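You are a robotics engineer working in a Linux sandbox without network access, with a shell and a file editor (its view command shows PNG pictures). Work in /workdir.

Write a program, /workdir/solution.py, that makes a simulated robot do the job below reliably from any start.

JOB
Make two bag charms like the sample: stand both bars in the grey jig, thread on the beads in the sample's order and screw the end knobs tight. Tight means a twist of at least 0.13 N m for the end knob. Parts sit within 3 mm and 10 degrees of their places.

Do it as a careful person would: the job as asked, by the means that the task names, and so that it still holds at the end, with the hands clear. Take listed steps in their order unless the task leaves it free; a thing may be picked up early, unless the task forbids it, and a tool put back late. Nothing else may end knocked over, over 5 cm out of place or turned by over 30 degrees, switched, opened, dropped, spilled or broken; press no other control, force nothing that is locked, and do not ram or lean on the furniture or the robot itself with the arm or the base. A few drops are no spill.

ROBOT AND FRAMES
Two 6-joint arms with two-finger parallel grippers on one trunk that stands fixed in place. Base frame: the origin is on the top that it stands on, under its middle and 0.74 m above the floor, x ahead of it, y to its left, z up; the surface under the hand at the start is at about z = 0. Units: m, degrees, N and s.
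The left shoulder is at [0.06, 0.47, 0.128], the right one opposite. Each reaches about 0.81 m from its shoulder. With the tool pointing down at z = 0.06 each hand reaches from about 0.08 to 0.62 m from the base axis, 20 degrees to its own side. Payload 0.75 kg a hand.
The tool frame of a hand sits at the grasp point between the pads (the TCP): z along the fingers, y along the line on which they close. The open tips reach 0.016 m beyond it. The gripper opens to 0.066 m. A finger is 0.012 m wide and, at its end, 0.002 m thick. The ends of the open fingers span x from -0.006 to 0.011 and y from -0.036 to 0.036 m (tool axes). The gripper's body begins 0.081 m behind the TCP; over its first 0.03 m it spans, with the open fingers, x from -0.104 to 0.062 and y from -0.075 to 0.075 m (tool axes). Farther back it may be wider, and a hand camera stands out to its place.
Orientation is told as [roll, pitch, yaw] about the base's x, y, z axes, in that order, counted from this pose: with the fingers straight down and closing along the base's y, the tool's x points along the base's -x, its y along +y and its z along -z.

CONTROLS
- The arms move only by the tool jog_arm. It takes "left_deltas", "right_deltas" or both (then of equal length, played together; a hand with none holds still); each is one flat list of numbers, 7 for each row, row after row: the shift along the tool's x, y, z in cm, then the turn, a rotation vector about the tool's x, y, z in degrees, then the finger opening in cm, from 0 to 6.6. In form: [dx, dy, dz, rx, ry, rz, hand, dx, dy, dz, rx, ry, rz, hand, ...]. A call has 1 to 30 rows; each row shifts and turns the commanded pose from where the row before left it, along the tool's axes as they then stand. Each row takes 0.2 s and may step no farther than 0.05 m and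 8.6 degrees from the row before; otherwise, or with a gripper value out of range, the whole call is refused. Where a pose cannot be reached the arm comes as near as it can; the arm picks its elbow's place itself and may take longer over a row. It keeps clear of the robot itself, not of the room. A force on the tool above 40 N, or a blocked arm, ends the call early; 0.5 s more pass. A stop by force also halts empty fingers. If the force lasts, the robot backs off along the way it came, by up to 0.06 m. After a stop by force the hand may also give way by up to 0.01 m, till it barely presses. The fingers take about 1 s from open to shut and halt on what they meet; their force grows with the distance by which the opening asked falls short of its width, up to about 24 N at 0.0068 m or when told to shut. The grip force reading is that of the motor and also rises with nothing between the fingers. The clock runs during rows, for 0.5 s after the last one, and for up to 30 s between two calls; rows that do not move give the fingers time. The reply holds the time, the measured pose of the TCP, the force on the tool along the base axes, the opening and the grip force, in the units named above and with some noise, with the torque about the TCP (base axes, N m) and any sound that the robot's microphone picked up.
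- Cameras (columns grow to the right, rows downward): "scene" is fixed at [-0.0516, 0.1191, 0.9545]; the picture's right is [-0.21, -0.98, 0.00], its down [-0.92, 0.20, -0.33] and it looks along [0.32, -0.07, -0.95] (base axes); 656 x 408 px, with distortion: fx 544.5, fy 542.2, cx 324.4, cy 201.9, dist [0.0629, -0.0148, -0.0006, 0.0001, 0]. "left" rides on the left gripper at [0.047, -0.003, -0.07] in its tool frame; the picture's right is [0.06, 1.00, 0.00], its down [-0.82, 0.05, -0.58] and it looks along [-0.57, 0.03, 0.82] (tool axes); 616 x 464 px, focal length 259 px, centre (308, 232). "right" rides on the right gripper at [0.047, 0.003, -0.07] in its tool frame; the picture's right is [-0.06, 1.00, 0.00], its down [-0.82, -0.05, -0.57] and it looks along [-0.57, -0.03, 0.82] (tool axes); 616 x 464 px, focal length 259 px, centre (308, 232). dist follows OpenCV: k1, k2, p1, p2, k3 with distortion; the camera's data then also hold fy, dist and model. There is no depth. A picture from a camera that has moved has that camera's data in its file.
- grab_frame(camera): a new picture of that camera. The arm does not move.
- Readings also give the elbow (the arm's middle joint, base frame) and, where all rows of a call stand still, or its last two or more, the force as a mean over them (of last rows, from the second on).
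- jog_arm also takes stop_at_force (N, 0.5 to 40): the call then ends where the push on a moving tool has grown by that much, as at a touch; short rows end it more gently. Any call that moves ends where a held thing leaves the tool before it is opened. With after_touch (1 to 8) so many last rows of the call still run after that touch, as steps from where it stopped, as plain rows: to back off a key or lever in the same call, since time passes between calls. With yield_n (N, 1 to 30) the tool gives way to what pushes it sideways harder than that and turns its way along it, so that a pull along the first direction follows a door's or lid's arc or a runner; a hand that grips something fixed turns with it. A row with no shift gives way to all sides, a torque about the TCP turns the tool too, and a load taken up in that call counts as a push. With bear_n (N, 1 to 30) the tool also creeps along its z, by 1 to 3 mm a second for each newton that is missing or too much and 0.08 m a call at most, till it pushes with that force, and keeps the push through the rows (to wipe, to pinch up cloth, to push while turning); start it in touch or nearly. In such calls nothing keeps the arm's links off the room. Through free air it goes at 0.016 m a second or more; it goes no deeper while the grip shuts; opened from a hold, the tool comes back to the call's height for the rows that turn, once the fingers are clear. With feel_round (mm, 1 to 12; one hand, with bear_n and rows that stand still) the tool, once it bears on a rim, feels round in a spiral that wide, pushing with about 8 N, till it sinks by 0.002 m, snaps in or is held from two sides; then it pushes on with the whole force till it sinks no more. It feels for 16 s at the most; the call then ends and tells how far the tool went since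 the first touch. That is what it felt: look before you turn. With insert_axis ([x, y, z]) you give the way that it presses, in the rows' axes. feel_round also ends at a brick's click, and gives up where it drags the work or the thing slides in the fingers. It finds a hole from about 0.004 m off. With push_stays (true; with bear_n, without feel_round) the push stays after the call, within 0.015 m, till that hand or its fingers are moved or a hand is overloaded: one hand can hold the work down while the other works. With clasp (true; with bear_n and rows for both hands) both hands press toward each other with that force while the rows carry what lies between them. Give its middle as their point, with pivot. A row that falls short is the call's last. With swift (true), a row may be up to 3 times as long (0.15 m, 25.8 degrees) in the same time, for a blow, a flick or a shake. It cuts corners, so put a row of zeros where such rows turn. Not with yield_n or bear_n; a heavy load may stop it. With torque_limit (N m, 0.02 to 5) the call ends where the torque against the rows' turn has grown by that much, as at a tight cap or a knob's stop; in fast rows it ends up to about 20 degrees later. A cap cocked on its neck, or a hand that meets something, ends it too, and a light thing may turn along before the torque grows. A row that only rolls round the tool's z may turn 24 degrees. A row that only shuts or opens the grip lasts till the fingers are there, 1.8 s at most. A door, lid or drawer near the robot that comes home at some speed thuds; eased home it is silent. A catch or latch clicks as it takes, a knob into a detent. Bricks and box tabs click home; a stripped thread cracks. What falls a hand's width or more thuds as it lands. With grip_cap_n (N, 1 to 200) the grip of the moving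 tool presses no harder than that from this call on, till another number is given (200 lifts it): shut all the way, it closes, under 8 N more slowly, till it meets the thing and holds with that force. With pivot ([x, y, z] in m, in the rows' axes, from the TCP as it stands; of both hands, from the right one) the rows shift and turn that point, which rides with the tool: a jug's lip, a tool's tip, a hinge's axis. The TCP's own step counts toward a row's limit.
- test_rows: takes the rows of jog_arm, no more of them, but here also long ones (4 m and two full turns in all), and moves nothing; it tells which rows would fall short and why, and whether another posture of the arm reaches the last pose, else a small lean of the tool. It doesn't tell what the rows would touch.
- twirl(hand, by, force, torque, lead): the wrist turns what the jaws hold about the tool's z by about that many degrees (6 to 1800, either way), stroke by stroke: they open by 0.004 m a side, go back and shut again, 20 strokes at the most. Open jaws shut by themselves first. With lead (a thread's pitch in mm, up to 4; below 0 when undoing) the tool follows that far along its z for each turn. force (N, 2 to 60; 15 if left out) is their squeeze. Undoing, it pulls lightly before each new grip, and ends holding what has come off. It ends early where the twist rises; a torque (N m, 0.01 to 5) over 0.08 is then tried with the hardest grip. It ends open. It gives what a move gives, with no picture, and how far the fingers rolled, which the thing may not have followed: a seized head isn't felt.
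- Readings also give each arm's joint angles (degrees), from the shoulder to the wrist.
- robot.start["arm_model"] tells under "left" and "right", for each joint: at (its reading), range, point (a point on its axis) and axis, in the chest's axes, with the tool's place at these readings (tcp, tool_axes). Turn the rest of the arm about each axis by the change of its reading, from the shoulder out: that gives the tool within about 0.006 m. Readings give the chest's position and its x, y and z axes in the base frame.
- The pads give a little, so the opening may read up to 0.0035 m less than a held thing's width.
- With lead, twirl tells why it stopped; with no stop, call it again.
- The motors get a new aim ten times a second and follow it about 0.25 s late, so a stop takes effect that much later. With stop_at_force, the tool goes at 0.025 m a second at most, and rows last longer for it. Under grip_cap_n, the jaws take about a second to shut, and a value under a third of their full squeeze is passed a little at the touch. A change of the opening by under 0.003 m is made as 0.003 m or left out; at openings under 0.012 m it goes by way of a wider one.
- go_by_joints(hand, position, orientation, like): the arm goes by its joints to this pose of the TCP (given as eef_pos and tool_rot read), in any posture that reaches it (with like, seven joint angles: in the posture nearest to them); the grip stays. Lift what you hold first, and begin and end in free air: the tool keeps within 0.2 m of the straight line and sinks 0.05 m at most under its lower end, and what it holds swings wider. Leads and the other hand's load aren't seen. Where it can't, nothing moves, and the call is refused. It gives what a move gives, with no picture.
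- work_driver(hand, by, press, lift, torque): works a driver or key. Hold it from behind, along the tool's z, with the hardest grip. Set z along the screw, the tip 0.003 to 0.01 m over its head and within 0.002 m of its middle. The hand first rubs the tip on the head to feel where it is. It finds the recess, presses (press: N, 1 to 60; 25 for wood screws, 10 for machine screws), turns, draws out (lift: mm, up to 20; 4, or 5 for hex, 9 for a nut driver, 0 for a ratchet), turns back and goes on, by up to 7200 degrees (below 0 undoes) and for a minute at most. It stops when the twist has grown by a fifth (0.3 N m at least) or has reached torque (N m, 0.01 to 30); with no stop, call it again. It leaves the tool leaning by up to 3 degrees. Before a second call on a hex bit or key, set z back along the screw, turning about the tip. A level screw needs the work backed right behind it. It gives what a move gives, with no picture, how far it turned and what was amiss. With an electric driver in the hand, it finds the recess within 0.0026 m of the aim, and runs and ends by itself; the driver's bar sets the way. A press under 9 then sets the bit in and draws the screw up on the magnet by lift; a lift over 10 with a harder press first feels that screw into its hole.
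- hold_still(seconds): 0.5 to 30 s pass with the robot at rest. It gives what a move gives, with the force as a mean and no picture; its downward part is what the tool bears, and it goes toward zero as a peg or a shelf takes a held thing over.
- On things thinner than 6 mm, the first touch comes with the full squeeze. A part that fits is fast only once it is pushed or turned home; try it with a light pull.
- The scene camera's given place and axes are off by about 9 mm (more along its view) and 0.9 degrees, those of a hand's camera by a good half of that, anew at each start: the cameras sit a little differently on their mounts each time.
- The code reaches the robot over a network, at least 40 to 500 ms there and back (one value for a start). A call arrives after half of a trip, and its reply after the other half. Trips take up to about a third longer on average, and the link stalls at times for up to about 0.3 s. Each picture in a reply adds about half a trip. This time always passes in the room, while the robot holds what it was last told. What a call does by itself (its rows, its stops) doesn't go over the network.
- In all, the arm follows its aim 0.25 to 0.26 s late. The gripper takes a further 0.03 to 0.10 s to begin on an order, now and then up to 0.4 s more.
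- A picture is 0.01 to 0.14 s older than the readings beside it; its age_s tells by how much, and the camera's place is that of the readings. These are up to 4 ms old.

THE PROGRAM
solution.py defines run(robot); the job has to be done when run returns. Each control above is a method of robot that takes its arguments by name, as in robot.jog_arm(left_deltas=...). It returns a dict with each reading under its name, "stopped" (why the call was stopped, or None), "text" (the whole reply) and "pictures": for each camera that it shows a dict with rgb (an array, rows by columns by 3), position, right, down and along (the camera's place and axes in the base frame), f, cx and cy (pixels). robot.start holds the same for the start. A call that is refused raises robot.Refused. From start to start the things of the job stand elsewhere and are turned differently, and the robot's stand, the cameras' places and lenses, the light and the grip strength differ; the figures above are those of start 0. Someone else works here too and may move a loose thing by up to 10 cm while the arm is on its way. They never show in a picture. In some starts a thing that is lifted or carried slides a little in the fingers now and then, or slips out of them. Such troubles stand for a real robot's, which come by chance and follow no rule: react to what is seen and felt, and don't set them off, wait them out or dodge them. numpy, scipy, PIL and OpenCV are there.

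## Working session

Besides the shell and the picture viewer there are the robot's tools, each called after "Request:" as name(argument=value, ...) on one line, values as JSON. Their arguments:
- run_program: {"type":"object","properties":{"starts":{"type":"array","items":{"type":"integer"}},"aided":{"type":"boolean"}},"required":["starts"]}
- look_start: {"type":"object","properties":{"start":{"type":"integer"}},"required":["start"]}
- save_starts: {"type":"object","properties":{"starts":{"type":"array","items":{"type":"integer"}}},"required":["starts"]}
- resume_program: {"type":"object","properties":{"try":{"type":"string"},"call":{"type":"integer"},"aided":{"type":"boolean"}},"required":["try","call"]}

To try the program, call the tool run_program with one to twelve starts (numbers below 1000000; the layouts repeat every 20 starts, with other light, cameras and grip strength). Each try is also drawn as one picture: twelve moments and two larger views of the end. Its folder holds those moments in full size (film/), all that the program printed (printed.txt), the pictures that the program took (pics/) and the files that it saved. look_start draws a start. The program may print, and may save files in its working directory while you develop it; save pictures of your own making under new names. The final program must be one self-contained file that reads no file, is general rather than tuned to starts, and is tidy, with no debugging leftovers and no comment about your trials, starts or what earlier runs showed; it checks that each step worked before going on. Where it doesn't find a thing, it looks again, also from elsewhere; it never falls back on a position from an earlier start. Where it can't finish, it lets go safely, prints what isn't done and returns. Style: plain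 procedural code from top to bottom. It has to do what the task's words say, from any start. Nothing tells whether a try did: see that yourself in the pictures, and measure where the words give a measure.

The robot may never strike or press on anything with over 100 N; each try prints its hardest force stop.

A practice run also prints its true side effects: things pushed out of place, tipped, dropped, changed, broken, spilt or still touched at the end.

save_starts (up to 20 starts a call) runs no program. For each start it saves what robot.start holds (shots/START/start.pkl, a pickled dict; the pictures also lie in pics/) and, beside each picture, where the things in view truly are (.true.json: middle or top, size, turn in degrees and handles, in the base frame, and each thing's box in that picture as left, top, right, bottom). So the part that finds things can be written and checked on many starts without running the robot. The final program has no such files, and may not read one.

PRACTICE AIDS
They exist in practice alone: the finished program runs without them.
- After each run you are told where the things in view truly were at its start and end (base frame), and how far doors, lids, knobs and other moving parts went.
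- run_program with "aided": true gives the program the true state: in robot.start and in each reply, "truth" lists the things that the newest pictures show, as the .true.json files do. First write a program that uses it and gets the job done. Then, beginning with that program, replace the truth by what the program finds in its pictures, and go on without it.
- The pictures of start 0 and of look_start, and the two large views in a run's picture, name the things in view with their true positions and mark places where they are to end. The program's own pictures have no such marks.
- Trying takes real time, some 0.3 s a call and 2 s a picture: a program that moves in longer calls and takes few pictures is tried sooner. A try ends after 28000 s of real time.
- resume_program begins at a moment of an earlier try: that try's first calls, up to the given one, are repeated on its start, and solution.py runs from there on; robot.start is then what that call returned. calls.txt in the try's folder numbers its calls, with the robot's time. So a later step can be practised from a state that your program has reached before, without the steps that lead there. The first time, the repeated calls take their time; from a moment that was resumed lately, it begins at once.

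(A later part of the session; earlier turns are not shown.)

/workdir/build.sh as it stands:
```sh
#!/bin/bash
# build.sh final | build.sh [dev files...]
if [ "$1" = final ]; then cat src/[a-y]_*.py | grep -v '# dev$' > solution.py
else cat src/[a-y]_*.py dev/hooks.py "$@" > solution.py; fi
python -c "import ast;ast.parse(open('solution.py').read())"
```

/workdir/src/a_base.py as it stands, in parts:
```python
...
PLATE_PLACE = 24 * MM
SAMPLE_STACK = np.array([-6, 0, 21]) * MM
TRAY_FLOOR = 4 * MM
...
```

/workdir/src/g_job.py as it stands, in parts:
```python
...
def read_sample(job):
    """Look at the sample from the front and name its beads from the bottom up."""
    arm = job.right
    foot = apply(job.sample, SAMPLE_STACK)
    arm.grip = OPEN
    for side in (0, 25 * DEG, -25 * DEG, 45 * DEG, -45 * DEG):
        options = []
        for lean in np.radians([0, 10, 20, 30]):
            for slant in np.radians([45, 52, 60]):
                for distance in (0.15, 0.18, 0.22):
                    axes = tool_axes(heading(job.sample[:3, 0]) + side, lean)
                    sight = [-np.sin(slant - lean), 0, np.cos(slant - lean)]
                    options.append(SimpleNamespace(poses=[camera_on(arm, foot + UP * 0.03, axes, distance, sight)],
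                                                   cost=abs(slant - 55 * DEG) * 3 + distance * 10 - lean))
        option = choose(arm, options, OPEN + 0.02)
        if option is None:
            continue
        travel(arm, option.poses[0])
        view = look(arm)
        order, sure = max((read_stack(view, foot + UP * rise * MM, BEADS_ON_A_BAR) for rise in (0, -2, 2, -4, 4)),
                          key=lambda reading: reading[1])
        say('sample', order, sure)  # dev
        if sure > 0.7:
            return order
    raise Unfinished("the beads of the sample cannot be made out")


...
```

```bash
    note_things(job, look_from_above(job.left, np.median(beads, axis=0) if beads else np.array([0.28, 0.2])))
    say(show_loose(job))  # dev
    for k in range(2):
        for kind in order:
            thread_bead(job, k, kind)
    park(job.left)
    for k in range(2):
        screw_knob(job, k)
    park(job.right)


def run(robot):
    robot = Proxy(robot)  # dev
    job = SimpleNamespace(room={}, loose=[], in_holder=[True, True])
    job.left, job.right = make_arm(robot, "left", job.room), make_arm(robot, "right", job.room)
    job.charms = [SimpleNamespace(standing=False, beads=[], closed=False) for _ in range(2)]
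    DEV.job = job  # dev
    try:
        make_charms(job)
    except Unfinished as trouble:
        print("Not finished:", trouble)
    say('end')  # dev
E
python - <<'E'
s=open('dev/hooks.py').read()
s=s[:s.index('def truth_of')]+'''def true_things(kind):
    return [t for t in DEV.reply.get('truth') or [] if t['name'].split()[-1] != 'jig' and 'holder' not in t['name'] and kind in t['name'].split()]
def truth_of(view, thing):
    T = true_things(thing.kind)
    if not T: return ''
    t = min(T, key=lambda t: np.linalg.norm(np.array(t['centre']) - thing.pose[:3, 3]))
    return 'true %s tilt %s' % ([round(c * 1000) for c in t['centre']], t['tilt'])
def truth_in_hand(view, kind):
    T = true_things(kind)
    if not T: return ''
    t = min(T, key=lambda t: np.linalg.norm(np.array(t['centre']) - view.tool[:3, 3]))
    return 'true-tool %s tilt %s' % (np.round((np.array(t['centre']) - view.tool[:3, 3]) * 1000), t['tilt'])
def show_loose(job): return ' '.join('%s(%.0f,%.0f,%.0f)' % (t.kind, *t.pose[:3, 3] / MM) for t in job.loose)
def job_state():
    j = getattr(DEV, 'job', None)
    return None if j is None else {k: v for k, v in vars(j).items() if k not in ('left', 'right', 'room', 'fixed')}
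'''
s=s.replace("truth=DEV.reply.get('truth')), f)","truth=DEV.reply.get('truth'), job=job_state()), f)")
open('dev/hooks.py','w').write(s)
s=open('off.py').read().replace("v.t=r['t'];","v.t=r['t']; v.job=SimpleNamespace(**r['job']) if r.get('job') else None;")
open('off.py','w').write(s)
E
sed -i 's/job.loose.remove(thing)/job.loose = [other for other in job.loose if other is not thing]/' src/g_job.py
./build.sh && python - <<'E'
from off import *
V=load('013_start0',[11,12,13,14,15,28,30,36])
for k in (11,12,13,14,36): print(k,[(t.kind,(t.pose[:3,3]*1000).round().tolist()) for t in things_in(V[k])])
s=find_sample(V[12]); print([read_stack(V[15],apply(s,SAMPLE_STACK)+UP*r*MM,5) for r in (-4,-2,0,2,4)])
print(np.degrees(np.arcsin(-plain_grip(0.3)[0,2])), (pose([0,0,0])@inverse(plain_grip(0.3)))[:3,:3]-tool_axes(0,0.3))
ims=[]
for k in (28,30):
    v=V[k]; held=pose([0,0,40*MM],TOOL_DOWN); g=v.tool@held
    g,st=best_shift(v,held_bar_outline,g,grid(g[:3,2],10*MM,g[:3,0],3*MM))
    f=fit_outline(v,v.rgb,held_bar_outline,g,np.array([1.5 * MM, 1 * MM, 2 * MM, 0.5 * DEG, 2 * DEG, 0.3 * DEG]),(3,2,1.5),0.015,0.6,True)
    print(st,f.score,difference(v.tool@held,f.pose)*([1000]*3+[57.3]*3))
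    im=draw_fit(v,f,5,14); ims+= [im[:330],im[-330:]]
tile(ims,4)
E
```

```text
11 [('white', [330.0, 177.0, 9.0]), ('blue', [282.0, 175.0, 11.0]), ('pink', [328.0, 131.0, 12.0]), ('knob', [282.0, 132.0, 8.0]), ('knob', [400.0, -237.0, 8.0]), ('knob', [332.0, -210.0, 8.0])]
12 [('blue', [280.0, 175.0, 11.0]), ('yellow', [280.0, 131.0, 9.0])]
13 [('knob', [400.0, -237.0, 8.0]), ('knob', [331.0, -210.0, 8.0])]
14 [('teal', [470.0, -81.0, 11.0]), ('knob', [332.0, -210.0, 8.0])]
36 [('white', [375.0, 127.0, 9.0]), ('blue', [374.0, 171.0, 10.0]), ('pink', [328.0, 128.0, 12.0]), ('teal', [375.0, 214.0, 11.0]), ('white', [328.0, 171.0, 9.0]), ('yellow', [282.0, 128.0, 9.0]), ('purple', [375.0, 258.0, 11.0]), ('red', [328.0, 215.0, 12.0]), ('blue', [282.0, 171.0, 11.0]), ('teal', [328.0, 258.0, 11.0]), ('pink', [282.0, 215.0, 12.0]), ('yellow', [282.0, 258.0, 9.0])]
[(['yellow', 'teal', 'white', 'pink', 'yellow'], np.float64(0.26666666666666666)), (['teal', 'white', 'white', 'pink', 'yellow'], np.float64(0.4)), (['teal', 'white', 'pink', 'yellow', 'blue'], np.float64(0.4)), (['teal', 'white', 'pink', 'yellow', 'blue'], np.float64(0.7333333333333333)), (['teal', 'white', 'pink', 'yellow', 'blue'], np.float64(0.9333333333333333))]
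17.188733853924695 [[0. 0. 0.]
 [0. 0. 0.]
 [0. 0. 0.]]
0.6554934 0.4166666666666667 [ 2.63  0.06 -1.33 -0.12 -0.34 -0.  ]
0.7798614 0.6944444444444444 [-0.59 -0.01 -7.67 -0.07  0.28  0.01]
```

View /workdir/v/a.png

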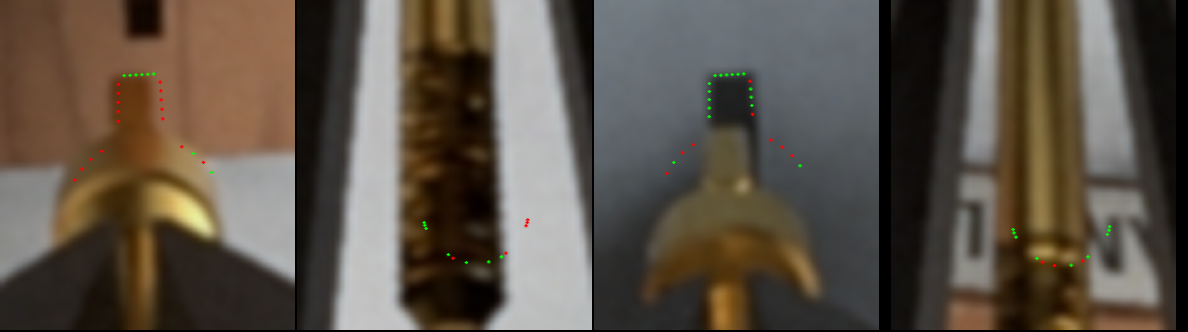

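```bash
cd /workdir && sed -i 's/np.array(\[-6, 0, 21\])/np.array([-6, 0, 24])/' src/a_base.py && sed -i 's/for rise in (0, -2, 2, -4, 4))/for rise in (0, -1.5, 1.5, -3, 3))/' src/g_job.py && ./build.sh
```

```text
(no output)
```

Request:
run_program(starts=[0,3], aided=true)

```text
start 0: the program ran to its end; ended at 939 s after 745 calls; force stops 0; side effects: none; picture: runs/015_start0/film.png
truly, at the start (base frame, m): beading jig middle [0.217, -0.044, 0.012], turned 161.0 degrees; charm bar middle [0.18, -0.156, 0.055], turned -86.0 degrees; teal bead middle [0.38, 0.209, 0.011], turned 89.0 degrees; white bead middle [0.379, 0.123, 0.009], turned 89.0 degrees; pink bead middle [0.288, 0.21, 0.012], turned 89.0 degrees; yellow bead middle [0.287, 0.124, 0.009], turned 89.0 degrees; blue bead middle [0.288, 0.167, 0.011], turned 89.0 degrees; charm bar middle [0.184, -0.206, 0.055], turned -86.0 degrees; teal bead middle [0.335, 0.253, 0.011], turned 89.0 degrees; white bead middle [0.334, 0.167, 0.009], turned 89.0 degrees; pink bead middle [0.333, 0.124, 0.012], turned 89.0 degrees; yellow bead middle [0.289, 0.253, 0.009], turned 89.0 degrees; blue bead middle [0.38, 0.166, 0.011], turned 89.0 degrees; end knob middle [0.334, -0.214, 0.008], turned 105.0 degrees; end knob middle [0.401, -0.242, 0.008], turned 149.0 degrees; red bead middle [0.334, 0.21, 0.012], turned 89.0 degrees
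truly, at the end (base frame, m): beading jig middle [0.217, -0.044, 0.012], turned 161.0 degrees; charm bar middle [0.25, -0.056, 0.057], turned 161.0 degrees; teal bead middle [0.25, -0.056, 0.04], turned 84.0 degrees; white bead middle [0.255, -0.075, 0.032], turned -6.0 degrees; pink bead middle [0.183, -0.033, 0.065], turned 52.0 degrees; yellow bead middle [0.251, -0.056, 0.068], turned 71.0 degrees; blue bead middle [0.183, -0.033, 0.089], turned 53.0 degrees; charm bar middle [0.184, -0.033, 0.057], turned 160.0 degrees; teal bead middle [0.183, -0.033, 0.04], turned 94.0 degrees; white bead middle [0.183, -0.033, 0.052], turned 31.0 degrees; pink bead middle [0.251, -0.056, 0.055], turned 116.0 degrees; yellow bead middle [0.183, -0.033, 0.078], turned 47.0 degrees; blue bead middle [0.251, -0.055, 0.08], turned 49.0 degrees; end knob middle [0.25, -0.056, 0.104], turned 67.0 degrees; end knob middle [0.184, -0.033, 0.104], turned -90.0 degrees; rack side middle [0.312, -0.455, 0.085], turned -90.0 degrees

[685 854s v146]    stroke 5 roll 99.5 Tz 0.03 [-3.4  -0.58 -0.38] w 14.0
[691 862s v146]  regrip miss out/side/up [ 0.25  0.49 -0.49] rot [-0.3 -0.1  0. ] Fz 0.8 w 26.0
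[693 865s v146]    stroke 6 roll -59.6 Tz 0.0 [-0.18  0.83 -0.48] w 13.8
[694 866s v146]    stroke 6 roll -19.6 Tz -0.03 [ 0.33  1.23 -0.58] w 13.8
[695 867s v146]    stroke 6 roll 19.8 Tz 0.04 [ 1.23  0.94 -0.87] w 13.8
[696 869s v146]    stroke 6 roll 60.2 Tz 0.01 [ 1.64  0.55 -0.87] w 13.8
[697 870s v146]    stroke 6 roll 100.3 Tz -0.02 [ 1.73  0.44 -0.89] w 13.8
[704 880s v146]  regrip miss out/side/up [-0.63  0.12  0.09] rot [-0.   0.2 -0. ] Fz -3.1 w 26.0
[706 882s v146]    stroke 7 roll -59.4 Tz 0.02 [0.81 0.23 0.79] w 14.0
[707 884s v146]    stroke 7 roll -19.4 Tz 0.01 [1.02 0.54 1.  ] w 14.0
[708 885s v146]    stroke 7 roll 20.6 Tz 0.04 [1.21 0.43 1.29] w 14.0
[709 886s v146]    stroke 7 roll 60.3 Tz 0.0 [ 1.91 -0.04  2.01] w 14.0
[710 888s v146]    stroke 7 roll 100.5 Tz 0.01 [ 2.01 -0.04  2.2 ] w 14.0
[716 897s v146]  regrip miss out/side/up [-0.05  0.48  0.09] rot [-0.1  0.1 -0. ] Fz -2.5 w 26.0
[718 899s v146]    stroke 8 roll -60.0 Tz 0.02 [0.83 1.04 0.63] w 13.8
[719 901s v146]    stroke 8 roll -20.0 Tz 0.02 [1.23 0.54 0.63] w 13.8
[720 902s v146]    stroke 8 roll 20.1 Tz 0.02 [2.03 0.55 1.03] w 13.8
[721 903s v146]    stroke 8 roll 59.9 Tz 0.05 [2.23 0.35 1.22] w 13.8
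[722 905s v146]    stroke 8 roll 100.2 Tz 0.03 [1.93 0.16 1.43] w 13.8
[725 910s v146]  regrip miss out/side/up [-0.32  0.05  1.3 ] rot [0.2 0.2 0. ] Fz -1.3 w 26.0
[727 912s v146]    stroke 9 roll -60.1 Tz 0.02 [0.11 0.02 1.4 ] w 14.0
[728 914s v146]    stroke 9 roll -20.3 Tz 0.04 [0.21 0.13 1.4 ] w 14.0
[729 915s v146]    stroke 9 roll 20.0 Tz -0.01 [0.21 0.23 1.5 ] w 14.0
[730 916s v146]    stroke 9 roll 59.9 Tz 0.01 [0.31 0.22 1.4 ] w 14.0
[731 918s v146]    stroke 9 roll 99.7 Tz -0.01 [0.72 0.23 1.31] w 14.0
[734 922s v146]  regrip miss out/side/up [ 0.09 -0.02  1.5 ] rot [0.2 0.1 0. ] Fz -2.1 w 26.0
[736 925s v146]    stroke 10 roll -60.3 Tz -0.03 [0.01 0.23 1.61] w 13.8
[737 926s v146]    stroke 10 roll -20.7 Tz 0.07 [ 0.21 -0.17  1.7 ] w 13.8
[738 928s v146]    stroke 10 roll 18.8 Tz 0.14 [0.41 0.02 1.69] w 14.0
[739 929s v146]    stroke 10 roll 59.0 Tz 0.09 [-0.29  0.13  1.7 ] w 13.8
   [call 740 stopped: stopped in row 3 (right hand): the held thing left the tool; the commanded pose is now the measured one]
[740 930s v146]    stroke 10 roll 100.1 Tz 0.03 [-2.7   0.7   1.69] w 0.0
[745 939s v147] end

start 3: the program ran to its end; ended at 578 s after 538 calls; force stops 0; side effects: none; picture: runs/015_start3/film.png
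truly, at the start (base frame, m): beading jig middle [0.248, -0.03, 0.012], turned -56.0 degrees; charm bar middle [0.226, -0.153, 0.055], turned -96.0 degrees; teal bead middle [0.279, 0.228, 0.011], turned 88.0 degrees; white bead middle [0.277, 0.142, 0.009], turned 88.0 degrees; pink bead middle [0.187, 0.23, 0.012], turned 88.0 degrees; yellow bead middle [0.185, 0.144, 0.009], turned 88.0 degrees; blue bead middle [0.186, 0.187, 0.011], turned 88.0 degrees; charm bar middle [0.221, -0.203, 0.055], turned -96.0 degrees; teal bead middle [0.234, 0.272, 0.011], turned 88.0 degrees; white bead middle [0.232, 0.186, 0.009], turned 88.0 degrees; pink bead middle [0.231, 0.143, 0.012], turned 88.0 degrees; yellow bead middle [0.188, 0.273, 0.009], turned 88.0 degrees; blue bead middle [0.278, 0.185, 0.011], turned 88.0 degrees; end knob middle [0.368, -0.206, 0.008], turned 91.0 degrees; end knob middle [0.255, -0.311, 0.008], turned -125.0 degrees; sample charm middle [0.477, -0.057, 0.075], turned -87.0 degrees
truly, at the end (base frame, m): beading jig middle [0.248, -0.03, 0.012], turned -56.0 degrees; charm bar middle [0.228, -0.001, 0.057], turned -56.0 degrees; teal bead middle [0.267, -0.059, 0.04], turned 111.0 degrees; white bead middle [0.267, -0.059, 0.052], turned 84.0 degrees; pink bead middle [0.228, -0.001, 0.065], turned 106.0 degrees; yellow bead middle [0.267, -0.058, 0.078], turned 85.0 degrees; blue bead middle [0.229, -0.001, 0.089], turned 83.0 degrees; charm bar middle [0.268, -0.059, 0.057], turned -56.0 degrees; teal bead middle [0.229, -0.001, 0.04], turned 115.0 degrees; white bead middle [0.228, -0.001, 0.052], turned 84.0 degrees; pink bead middle [0.267, -0.058, 0.065], turned 60.0 degrees; yellow bead middle [0.229, -0.001, 0.078], turned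 75.0 degrees; blue bead middle [0.267, -0.059, 0.089], turned 50.0 degrees; end knob middle [0.268, -0.059, 0.104], turned 87.0 degrees; end knob middle [0.255, -0.311, 0.008], turned -125.0 degrees; rack peg middle [0.261, -0.365, 0.039], turned 90.0 degrees
04s v120]  regrip miss out/side/up [-0.42 -0.02  0.34] rot [-0.1  0.1 -0. ] Fz -1.9 w 25.9
[473 507s v120]    stroke 6 roll -60.1 Tz 0.06 [ 0.41 -0.1   0.34] w 14.0
[474 508s v120]    stroke 6 roll -20.2 Tz -0.02 [ 0.51 -0.19  0.45] w 14.0
[475 509s v120]    stroke 6 roll 19.7 Tz -0.03 [ 0.81 -0.37  0.56] w 14.0
[476 510s v120]    stroke 6 roll 59.8 Tz 0.01 [ 0.51 -0.39  0.64] w 14.0
[477 512s v120]    stroke 6 roll 99.7 Tz 0.03 [ 0.51 -0.29  0.25] w 14.0
[480 516s v120]  regrip miss out/side/up [-0.45  0.07  0.75] rot [-0.  0. -0.] Fz -1.0 w 26.2
[482 518s v120]    stroke 7 roll -60.6 Tz 0.02 [ 0.7  -0.08  1.55] w 14.0
[483 520s v120]    stroke 7 roll -20.4 Tz 0.03 [ 0.8  -0.17  1.75] w 14.0
[484 521s v120]    stroke 7 roll 19.4 Tz 0.04 [1.   0.14 1.95] w 14.0
[485 522s v120]    stroke 7 roll 59.5 Tz 0.01 [ 1.2  -0.06  1.95] w 14.0
[486 523s v120]    stroke 7 roll 99.7 Tz 0.02 [ 1.   -0.36  1.85] w 14.0
[490 528s v120]  regrip miss out/side/up [-0.03  0.43  0.04] rot [-0.   0.1 -0. ] Fz 3.6 w 25.9
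[492 531s v120]    stroke 8 roll -60.9 Tz 0.02 [-0.08 -0.2  -0.13] w 14.0
[493 532s v120]    stroke 8 roll -20.7 Tz 0.04 [ 0.43 -0.1  -0.22] w 14.0
[494 533s v120]    stroke 8 roll 19.4 Tz 0.01 [ 0.53 -0.29 -0.12] w 14.0
[495 534s v120]    stroke 8 roll 59.4 Tz 0.0 [ 0.63 -0.39 -0.22] w 14.0
[496 535s v120]    stroke 8 roll 99.1 Tz 0.01 [ 0.73 -0.49 -0.32] w 14.0
[499 540s v120]  regrip miss out/side/up [-0.31  0.65 -0.04] rot [-0.  0. -0.] Fz -0.2 w 25.9
[501 543s v120]    stroke 9 roll -60.0 Tz 0.01 [-0.08 -0.51  0.05] w 14.0
[502 544s v120]    stroke 9 roll -20.0 Tz 0.02 [-0.08 -0.31  0.15] w 14.0
[503 545s v120]    stroke 9 roll 20.0 Tz 0.01 [ 0.02 -0.21  0.15] w 14.0
[504 546s v120]    stroke 9 roll 60.2 Tz 0.0 [ 0.12 -0.21  0.05] w 14.0
[505 548s v120]    stroke 9 roll 100.4 Tz -0.01 [ 0.13 -0.21  0.14] w 14.0
[508 553s v120]  regrip miss out/side/up [-0.22  0.35  0.95] rot [0.2 0.  0. ] Fz -2.8 w 26.2
[510 555s v120]    stroke 10 roll -60.4 Tz 0.03 [ 0.21 -0.4   1.04] w 13.8
[511 556s v120]    stroke 10 roll -20.9 Tz 0.12 [ 0.31 -0.49  1.05] w 13.8
[512 557s v120]    stroke 10 roll 18.8 Tz 0.16 [ 0.31 -0.69  1.05] w 14.0
[513 559s v120]    stroke 10 roll 58.9 Tz 0.1 [-0.09 -0.59  1.15] w 14.0
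   [call 514 stopped: stopped in row 3 (right hand): the held thing left the tool; the commanded pose is now the measured one]
[514 560s v120]    stroke 10 roll 99.9 Tz -0.03 [-2.28  0.49  1.05] w 0.0
Not finished: a knob part cannot be picked up
[538 578s v131] end
```

```bash
cd /workdir; ls; wc -l src/* dev/*; cat build.sh; cat src/a_base.py src/b_motion.py
```

```text
build.sh
crop.py
dbg.py
dev
exp1.py
exp2.py
exp3.py
exp4.py
exp5.py
exp6.py
lib0.py
lib1.py
mk.py
mont.py
off.py
pics
plot.py
pnp0.py
runs
shots
solution.py
src
src_bak1
start0
sub.py
t1.py
t2.py
t20.py
t21.py
t22.py
t23.py
t24.py
t25.py
t26.py
t27.py
t28.py
t29.py
t3.py
t30.py
t31.py
t4.py
t5.py
t6.py
t7.py
t8.py
t9.py
v
vis0.py
  223 src/a_base.py
   84 src/b_motion.py
  111 src/b_motion2.py
  190 src/c_vision.py
  221 src/d_things.py
  115 src/e_calib.py
  526 src/g_job.py
   12 dev/e1.py
   47 dev/e2.py
   24 dev/e3.py
   51 dev/hooks.py
 1604 total
#!/bin/bash
# build.sh final | build.sh [dev files...]
if [ "$1" = final ]; then cat src/[a-y]_*.py | grep -v '# dev$' > solution.py
else cat src/[a-y]_*.py dev/hooks.py "$@" > solution.py; fi
python -c "import ast;ast.parse(open('solution.py').read())"
"""Make two bag charms like the sample.

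The right hand stands the bars in the jig and screws on the knobs; the left hand threads the beads.
Both arms are first calibrated by looking at the jig, and every thing is measured with the hand's
own camera just before it is taken or put in place. Poses are 4 x 4 matrices, in metres and radians.
"""
from types import SimpleNamespace

import cv2
import numpy as np
from scipy.optimize import least_squares
from scipy.spatial.transform import Rotation

MM = 0.001
DEG = np.pi / 180
UP = np.array([0.0, 0.0, 1.0])
TOOL_DOWN = np.diag([-1.0, 1.0, -1.0])
JOINTS = [0, 1, 3, 4, 5, 6]
OPEN = 66 * MM
FINGERTIP = 16 * MM
WRIST = 200 * MM
ROW_LIMITS = np.array([49 * MM, 8.4 * DEG])
FRICTION_BAND = np.radians([0.15, 0.75, 0.35, 0.15, 0.25, 0.2])

BEADS_ON_A_BAR = 5
SKY = 0.185
WORK_MIDDLE = np.array([0.25, -0.04, 0.0])

JIG_SIZE = np.array([140, 60, 24]) * MM
SLOT_SIZE = np.array([14.9, 4.8]) * MM
SLOT_PLACES = (-35 * MM, 35 * MM)
HOLDER_SIZE = np.array([100, 45, 22]) * MM
HOLDER_PLACES = (-25 * MM, 25 * MM)
SAMPLE_SIZE = np.array([60, 90, 26]) * MM
PLATE_SIZE = np.array([6, 70, 150]) * MM
PLATE_PLACE = 24 * MM
SAMPLE_STACK = np.array([-6, 0, 24]) * MM
TRAY_FLOOR = 4 * MM

# A bar's frame lies in the middle of its collar's underside, with x along the tab's width.
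TAB_SIZE = np.array([14, 4, 16]) * MM
COLLAR_RADIUS, COLLAR_HEIGHT = 7 * MM, 8 * MM
SHAFT_RADIUS, BAR_HEIGHT = 2 * MM, 82 * MM
BAR_GRIP = 41 * MM

# Each kind of round thing: its radius, its height, the radius of its flat ends and its hue.
KINDS = {
    "teal": (7.3 * MM, 14 * MM, 5.6 * MM, 175),
    "white": (8.05 * MM, 10 * MM, 6.5 * MM, None),
    "pink": (9.7 * MM, 16 * MM, 5.7 * MM, 338),
    "yellow": (8.05 * MM, 10 * MM, 6.5 * MM, 50),
    "blue": (8.35 * MM, 13 * MM, 5.3 * MM, 228),
    "red": (9.7 * MM, 16 * MM, 5.7 * MM, 1),
    "purple": (7.3 * MM, 14 * MM, 5.6 * MM, 272),
    "knob": (7.55 * MM, 16 * MM, 7.55 * MM, 37),
}
BEADS = [kind for kind in KINDS if kind != "knob"]
BORE_RADIUS, COUNTERSINK = 2.5 * MM, 1.3 * MM
THREAD_START = 5.7 * MM


class Unfinished(Exception):
    """A step that cannot be done."""


# ---------------------------------------------------------------- geometry

def pose(position=(0, 0, 0), axes=None):
    result = np.eye(4)
    result[:3, 3] = position
    if axes is not None:
        result[:3, :3] = axes
    return result


def rotation(vector):
    return cv2.Rodrigues(np.asarray(vector, float))[0]


def rotation_vector(axes):
    return Rotation.from_matrix(axes).as_rotvec()


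def nudge(six):
    """The pose of a small shift (first three numbers) and turn (last three)."""
    return pose(six[:3], rotation(six[3:]))


def difference(start, end):
    """The shift and turn that lead from one pose to another, in the axes of the first."""
    step = inverse(start) @ end
    return np.r_[step[:3, 3], rotation_vector(step[:3, :3])]


def inverse(frame):
    return pose(-frame[:3, :3].T @ frame[:3, 3], frame[:3, :3].T)


def apply(frame, points):
    return np.asarray(points) @ frame[:3, :3].T + frame[:3, 3]


def shifted(frame, shift):
    return pose(frame[:3, 3] + shift, frame[:3, :3])


def unit(vectors):
    return vectors / np.maximum(np.linalg.norm(vectors, axis=-1, keepdims=True), 1e-12)


def flat_pose(x, y, yaw, z=0.0):
    return pose([x, y, z], rotation(UP * yaw))


def level(frame, height):
    return flat_pose(frame[0, 3], frame[1, 3], heading(frame[:3, 0]), height)


def heading(vector):
    return np.arctan2(vector[1], vector[0])


def wrap(angle):
    return (angle + np.pi) % (2 * np.pi) - np.pi


def tool_axes(yaw, lean=0.0):
    """Tool axes with the camera looking towards yaw and the fingers leaning that way by lean."""
    return rotation(UP * yaw) @ rotation([0, -lean, 0]) @ TOOL_DOWN


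def true_axes(columns):
    u, _, v = np.linalg.svd(np.array(columns, float).T)
    return u @ v


# ---------------------------------------------------------------- arm model

def read_pose(reply, name):
    turn = Rotation.from_euler("xyz", reply[name + "_tool_rot"], degrees=True)
    return pose(reply[name + "_eef_pos"], turn.as_matrix() @ TOOL_DOWN)


def told_camera(picture):
    return pose(picture["position"], true_axes([picture[key] for key in ("right", "down", "along")]))


def make_arm(robot, name, room):
    start = robot.start
    model = start["arm_model"][name]
    chest = np.array(start["chest position"])
    arm = SimpleNamespace(robot=robot, name=name, side=1 if name == "left" else -1, whites=[])
    arm.room, arm.room_floor = room, SKY - 0.02
    arm.zero = np.radians(model["at"])[JOINTS]
    arm.limits = np.radians(model["range"])[JOINTS]
    arm.points = np.array(model["point"])[JOINTS] + chest
    arm.axes = unit(np.array(model["axis"])[JOINTS])
    arm.home = pose(model["tcp"] + chest, true_axes(model["tool_axes"]))
    arm.told_mount = inverse(read_pose(start, name)) @ told_camera(start["pictures"][name])
    arm.mount = arm.told_mount
    arm.offsets = np.zeros(6)
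    arm.base = np.eye(4)
    arm.lead = np.zeros(6)
    arm.grip = OPEN
    take_readings(arm, start)
    return arm


def forward(arm, joints):
    """The tool's pose and its Jacobian at these joint angles, by the robot's own model."""
    frame = np.eye(4)
    axes, points = [], []
    for axis, point, angle in zip(arm.axes, arm.points, joints - arm.zero):
        axes.append(frame[:3, :3] @ axis)
        points.append(apply(frame, point))
        turn = rotation(axis * angle)
        frame = frame @ pose(point - turn @ point, turn)
    tool = frame @ arm.home
    return tool, np.vstack([np.cross(axes, tool[:3, 3] - np.array(points)).T, np.transpose(axes)])


def solve_joints(arm, goal, joints):
    """Joint angles near the given ones at which the robot's own model reaches the goal, or None."""
    for _ in range(30):
        tool, jacobian = forward(arm, joints)
        miss = np.r_[goal[:3, 3] - tool[:3, 3], rotation_vector(goal[:3, :3] @ tool[:3, :3].T)]
        if np.abs(miss).max() < 1e-5:
            return joints
        step = np.linalg.solve(jacobian.T @ jacobian + 1e-6 * np.eye(6), jacobian.T @ miss)
        joints = joints + step * min(1.0, 0.4 / np.abs(step).max())
    return None


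def take_readings(arm, reply):
    coarse = np.radians(reply[arm.name + "_joint angles"])[JOINTS]
    fine = solve_joints(arm, read_pose(reply, arm.name), coarse)
    arm.joints = coarse if fine is None else fine
    arm.width = reply[arm.name + "_grip_width"]
    arm.force = np.array(reply.get(arm.name + "_mean force", reply[arm.name + "_force"]))


def tool_pose(arm, joints=None):
    """Where the tool truly is, by the calibration."""
    return arm.base @ forward(arm, (arm.joints if joints is None else joints) + arm.offsets)[0]


def solve_true(arm, goal, joints):
    found = solve_joints(arm, inverse(arm.base) @ goal, joints + arm.offsets)
    return None if found is None else found - arm.offsets


def joints_for(arm, goal):
    """The joint readings at which the tool truly has this pose, or None if it is out of easy reach."""
    wrist = apply(inverse(arm.base) @ goal, [0, 0, -WRIST]) - arm.points[1]
    if not 0.14 < np.linalg.norm(wrist) < 0.598:
        return None
    roll = arm.side * wrap(heading(goal[:3, 1]) - np.pi / 2 - heading(wrist))
    joints = solve_true(arm, goal, np.array([-arm.side * heading(wrist), 15 * DEG, 80 * DEG, 0, 75 * DEG, roll]))
    if joints is None:
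        return None
    joints[5] = wrap(joints[5])
    inside = np.all(joints > arm.limits[:, 0] + 4 * DEG) and np.all(joints < arm.limits[:, 1] - 4 * DEG)
    return joints if inside and joints[4] > 15 * DEG and abs(joints[3]) < 75 * DEG else None


# ---------------------------------------------------------------- moving

def control(arm, name, **arguments):
    reply = getattr(arm.robot, name)(**arguments)
    take_readings(arm, reply)
    return reply


def send_rows(arm, steps, **options):
    rows = [np.r_[step[:3] * 100, step[3:] / DEG, arm.grip * 100] for step in steps]
    return control(arm, "jog_arm", **{arm.name + "_deltas": np.ravel(rows).tolist()}, **options)


def send_aims(arm, aims, last_lead, **options):
    """Take the commanded pose through these joint angles, and keep track of how far it leads the arm."""
    before, steps = arm.joints, []
    for start, end in zip([arm.joints + arm.lead] + aims, aims):
        for count in range(1, 100):
            frames = [forward(arm, joints)[0] for joints in np.linspace(start, end, count + 1)]
            parts = np.array([difference(*pair) for pair in zip(frames, frames[1:])])
            if np.all(np.linalg.norm(parts.reshape(-1, 2, 3), axis=2) < ROW_LIMITS):
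                break
        steps.extend(parts)
    for first in range(0, len(steps), 30):
        if send_rows(arm, steps[first:first + 30], **options)["stopped"]:
            arm.lead = np.zeros(6)
            return False
    dragged = (arm.joints - before) * np.sign(last_lead) > 0.3 * DEG
    left_over = np.clip(aims[-1] - arm.joints, -1.2 * FRICTION_BAND, 1.2 * FRICTION_BAND)
    arm.lead = np.where(dragged & (np.abs(last_lead) > 0.9 * FRICTION_BAND), last_lead, left_over)
    return True


def line_path(arm, start, goal, step):
    """Joint angles that carry the tool along a straight line, while it turns as the joints allow."""
    ends = [tool_pose(arm, start), tool_pose(arm, goal)]
    turning = [tool_pose(arm, start + (goal - start) * share) for share in np.linspace(0, 1, 5)]
    turn = max(np.linalg.norm(difference(*pair)[3:]) for pair in zip(turning, turning[1:])) * 4
    count = int(1.3 * max(np.linalg.norm(ends[1][:3, 3] - ends[0][:3, 3]) / step, turn / (7 * DEG))) + 1
    path = []
    for share in np.arange(1, count + 1) / count:
        share -= 0.3 * np.sin(2 * np.pi * share) / (2 * np.pi)
        joints = start + (goal - start) * share
        frame = pose(ends[0][:3, 3] * (1 - share) + ends[1][:3, 3] * share, tool_pose(arm, joints)[:3, :3])
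        straight = solve_true(arm, frame, joints)
        path.append(joints if straight is None else straight)
    return path


def move(arm, *goals, step=42 * MM, **options):
    """Move the tool through these poses. The command leads each joint by its friction band."""
    joints, lead, aims = arm.joints, arm.lead, []
    for goal in goals:
        target = joints_for(arm, goal)
        if target is None:
            raise Unfinished(f"the {arm.name} hand cannot reach {np.round(goal[:3, 3], 3)}")
        for point in line_path(arm, joints, target, step):
            change = point - joints
            lead = lead + (np.sign(change) * FRICTION_BAND - lead) * np.minimum(np.abs(change) / (0.1 * DEG), 1)
            joints = point
            aims.append(joints + lead)
    return send_aims(arm, aims, lead, **options)


def miss_of(arm, goal):
    return tool_pose(arm)[:3, 3] - goal[:3, 3]


def settle(arm, goal, tolerance, tries=4):
    for _ in range(tries):
        if np.linalg.norm(miss_of(arm, goal) * [1, 1, 0.5]) < tolerance or not move(arm, goal):
            break


def relax(arm):
    """Take the strain off the joints, so that the arm does not creep."""
    send_aims(arm, [arm.joints], np.zeros(6))


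def set_grip(arm, opening, **options):
    arm.grip = opening
    return send_rows(arm, [np.zeros(6)], **options)
```

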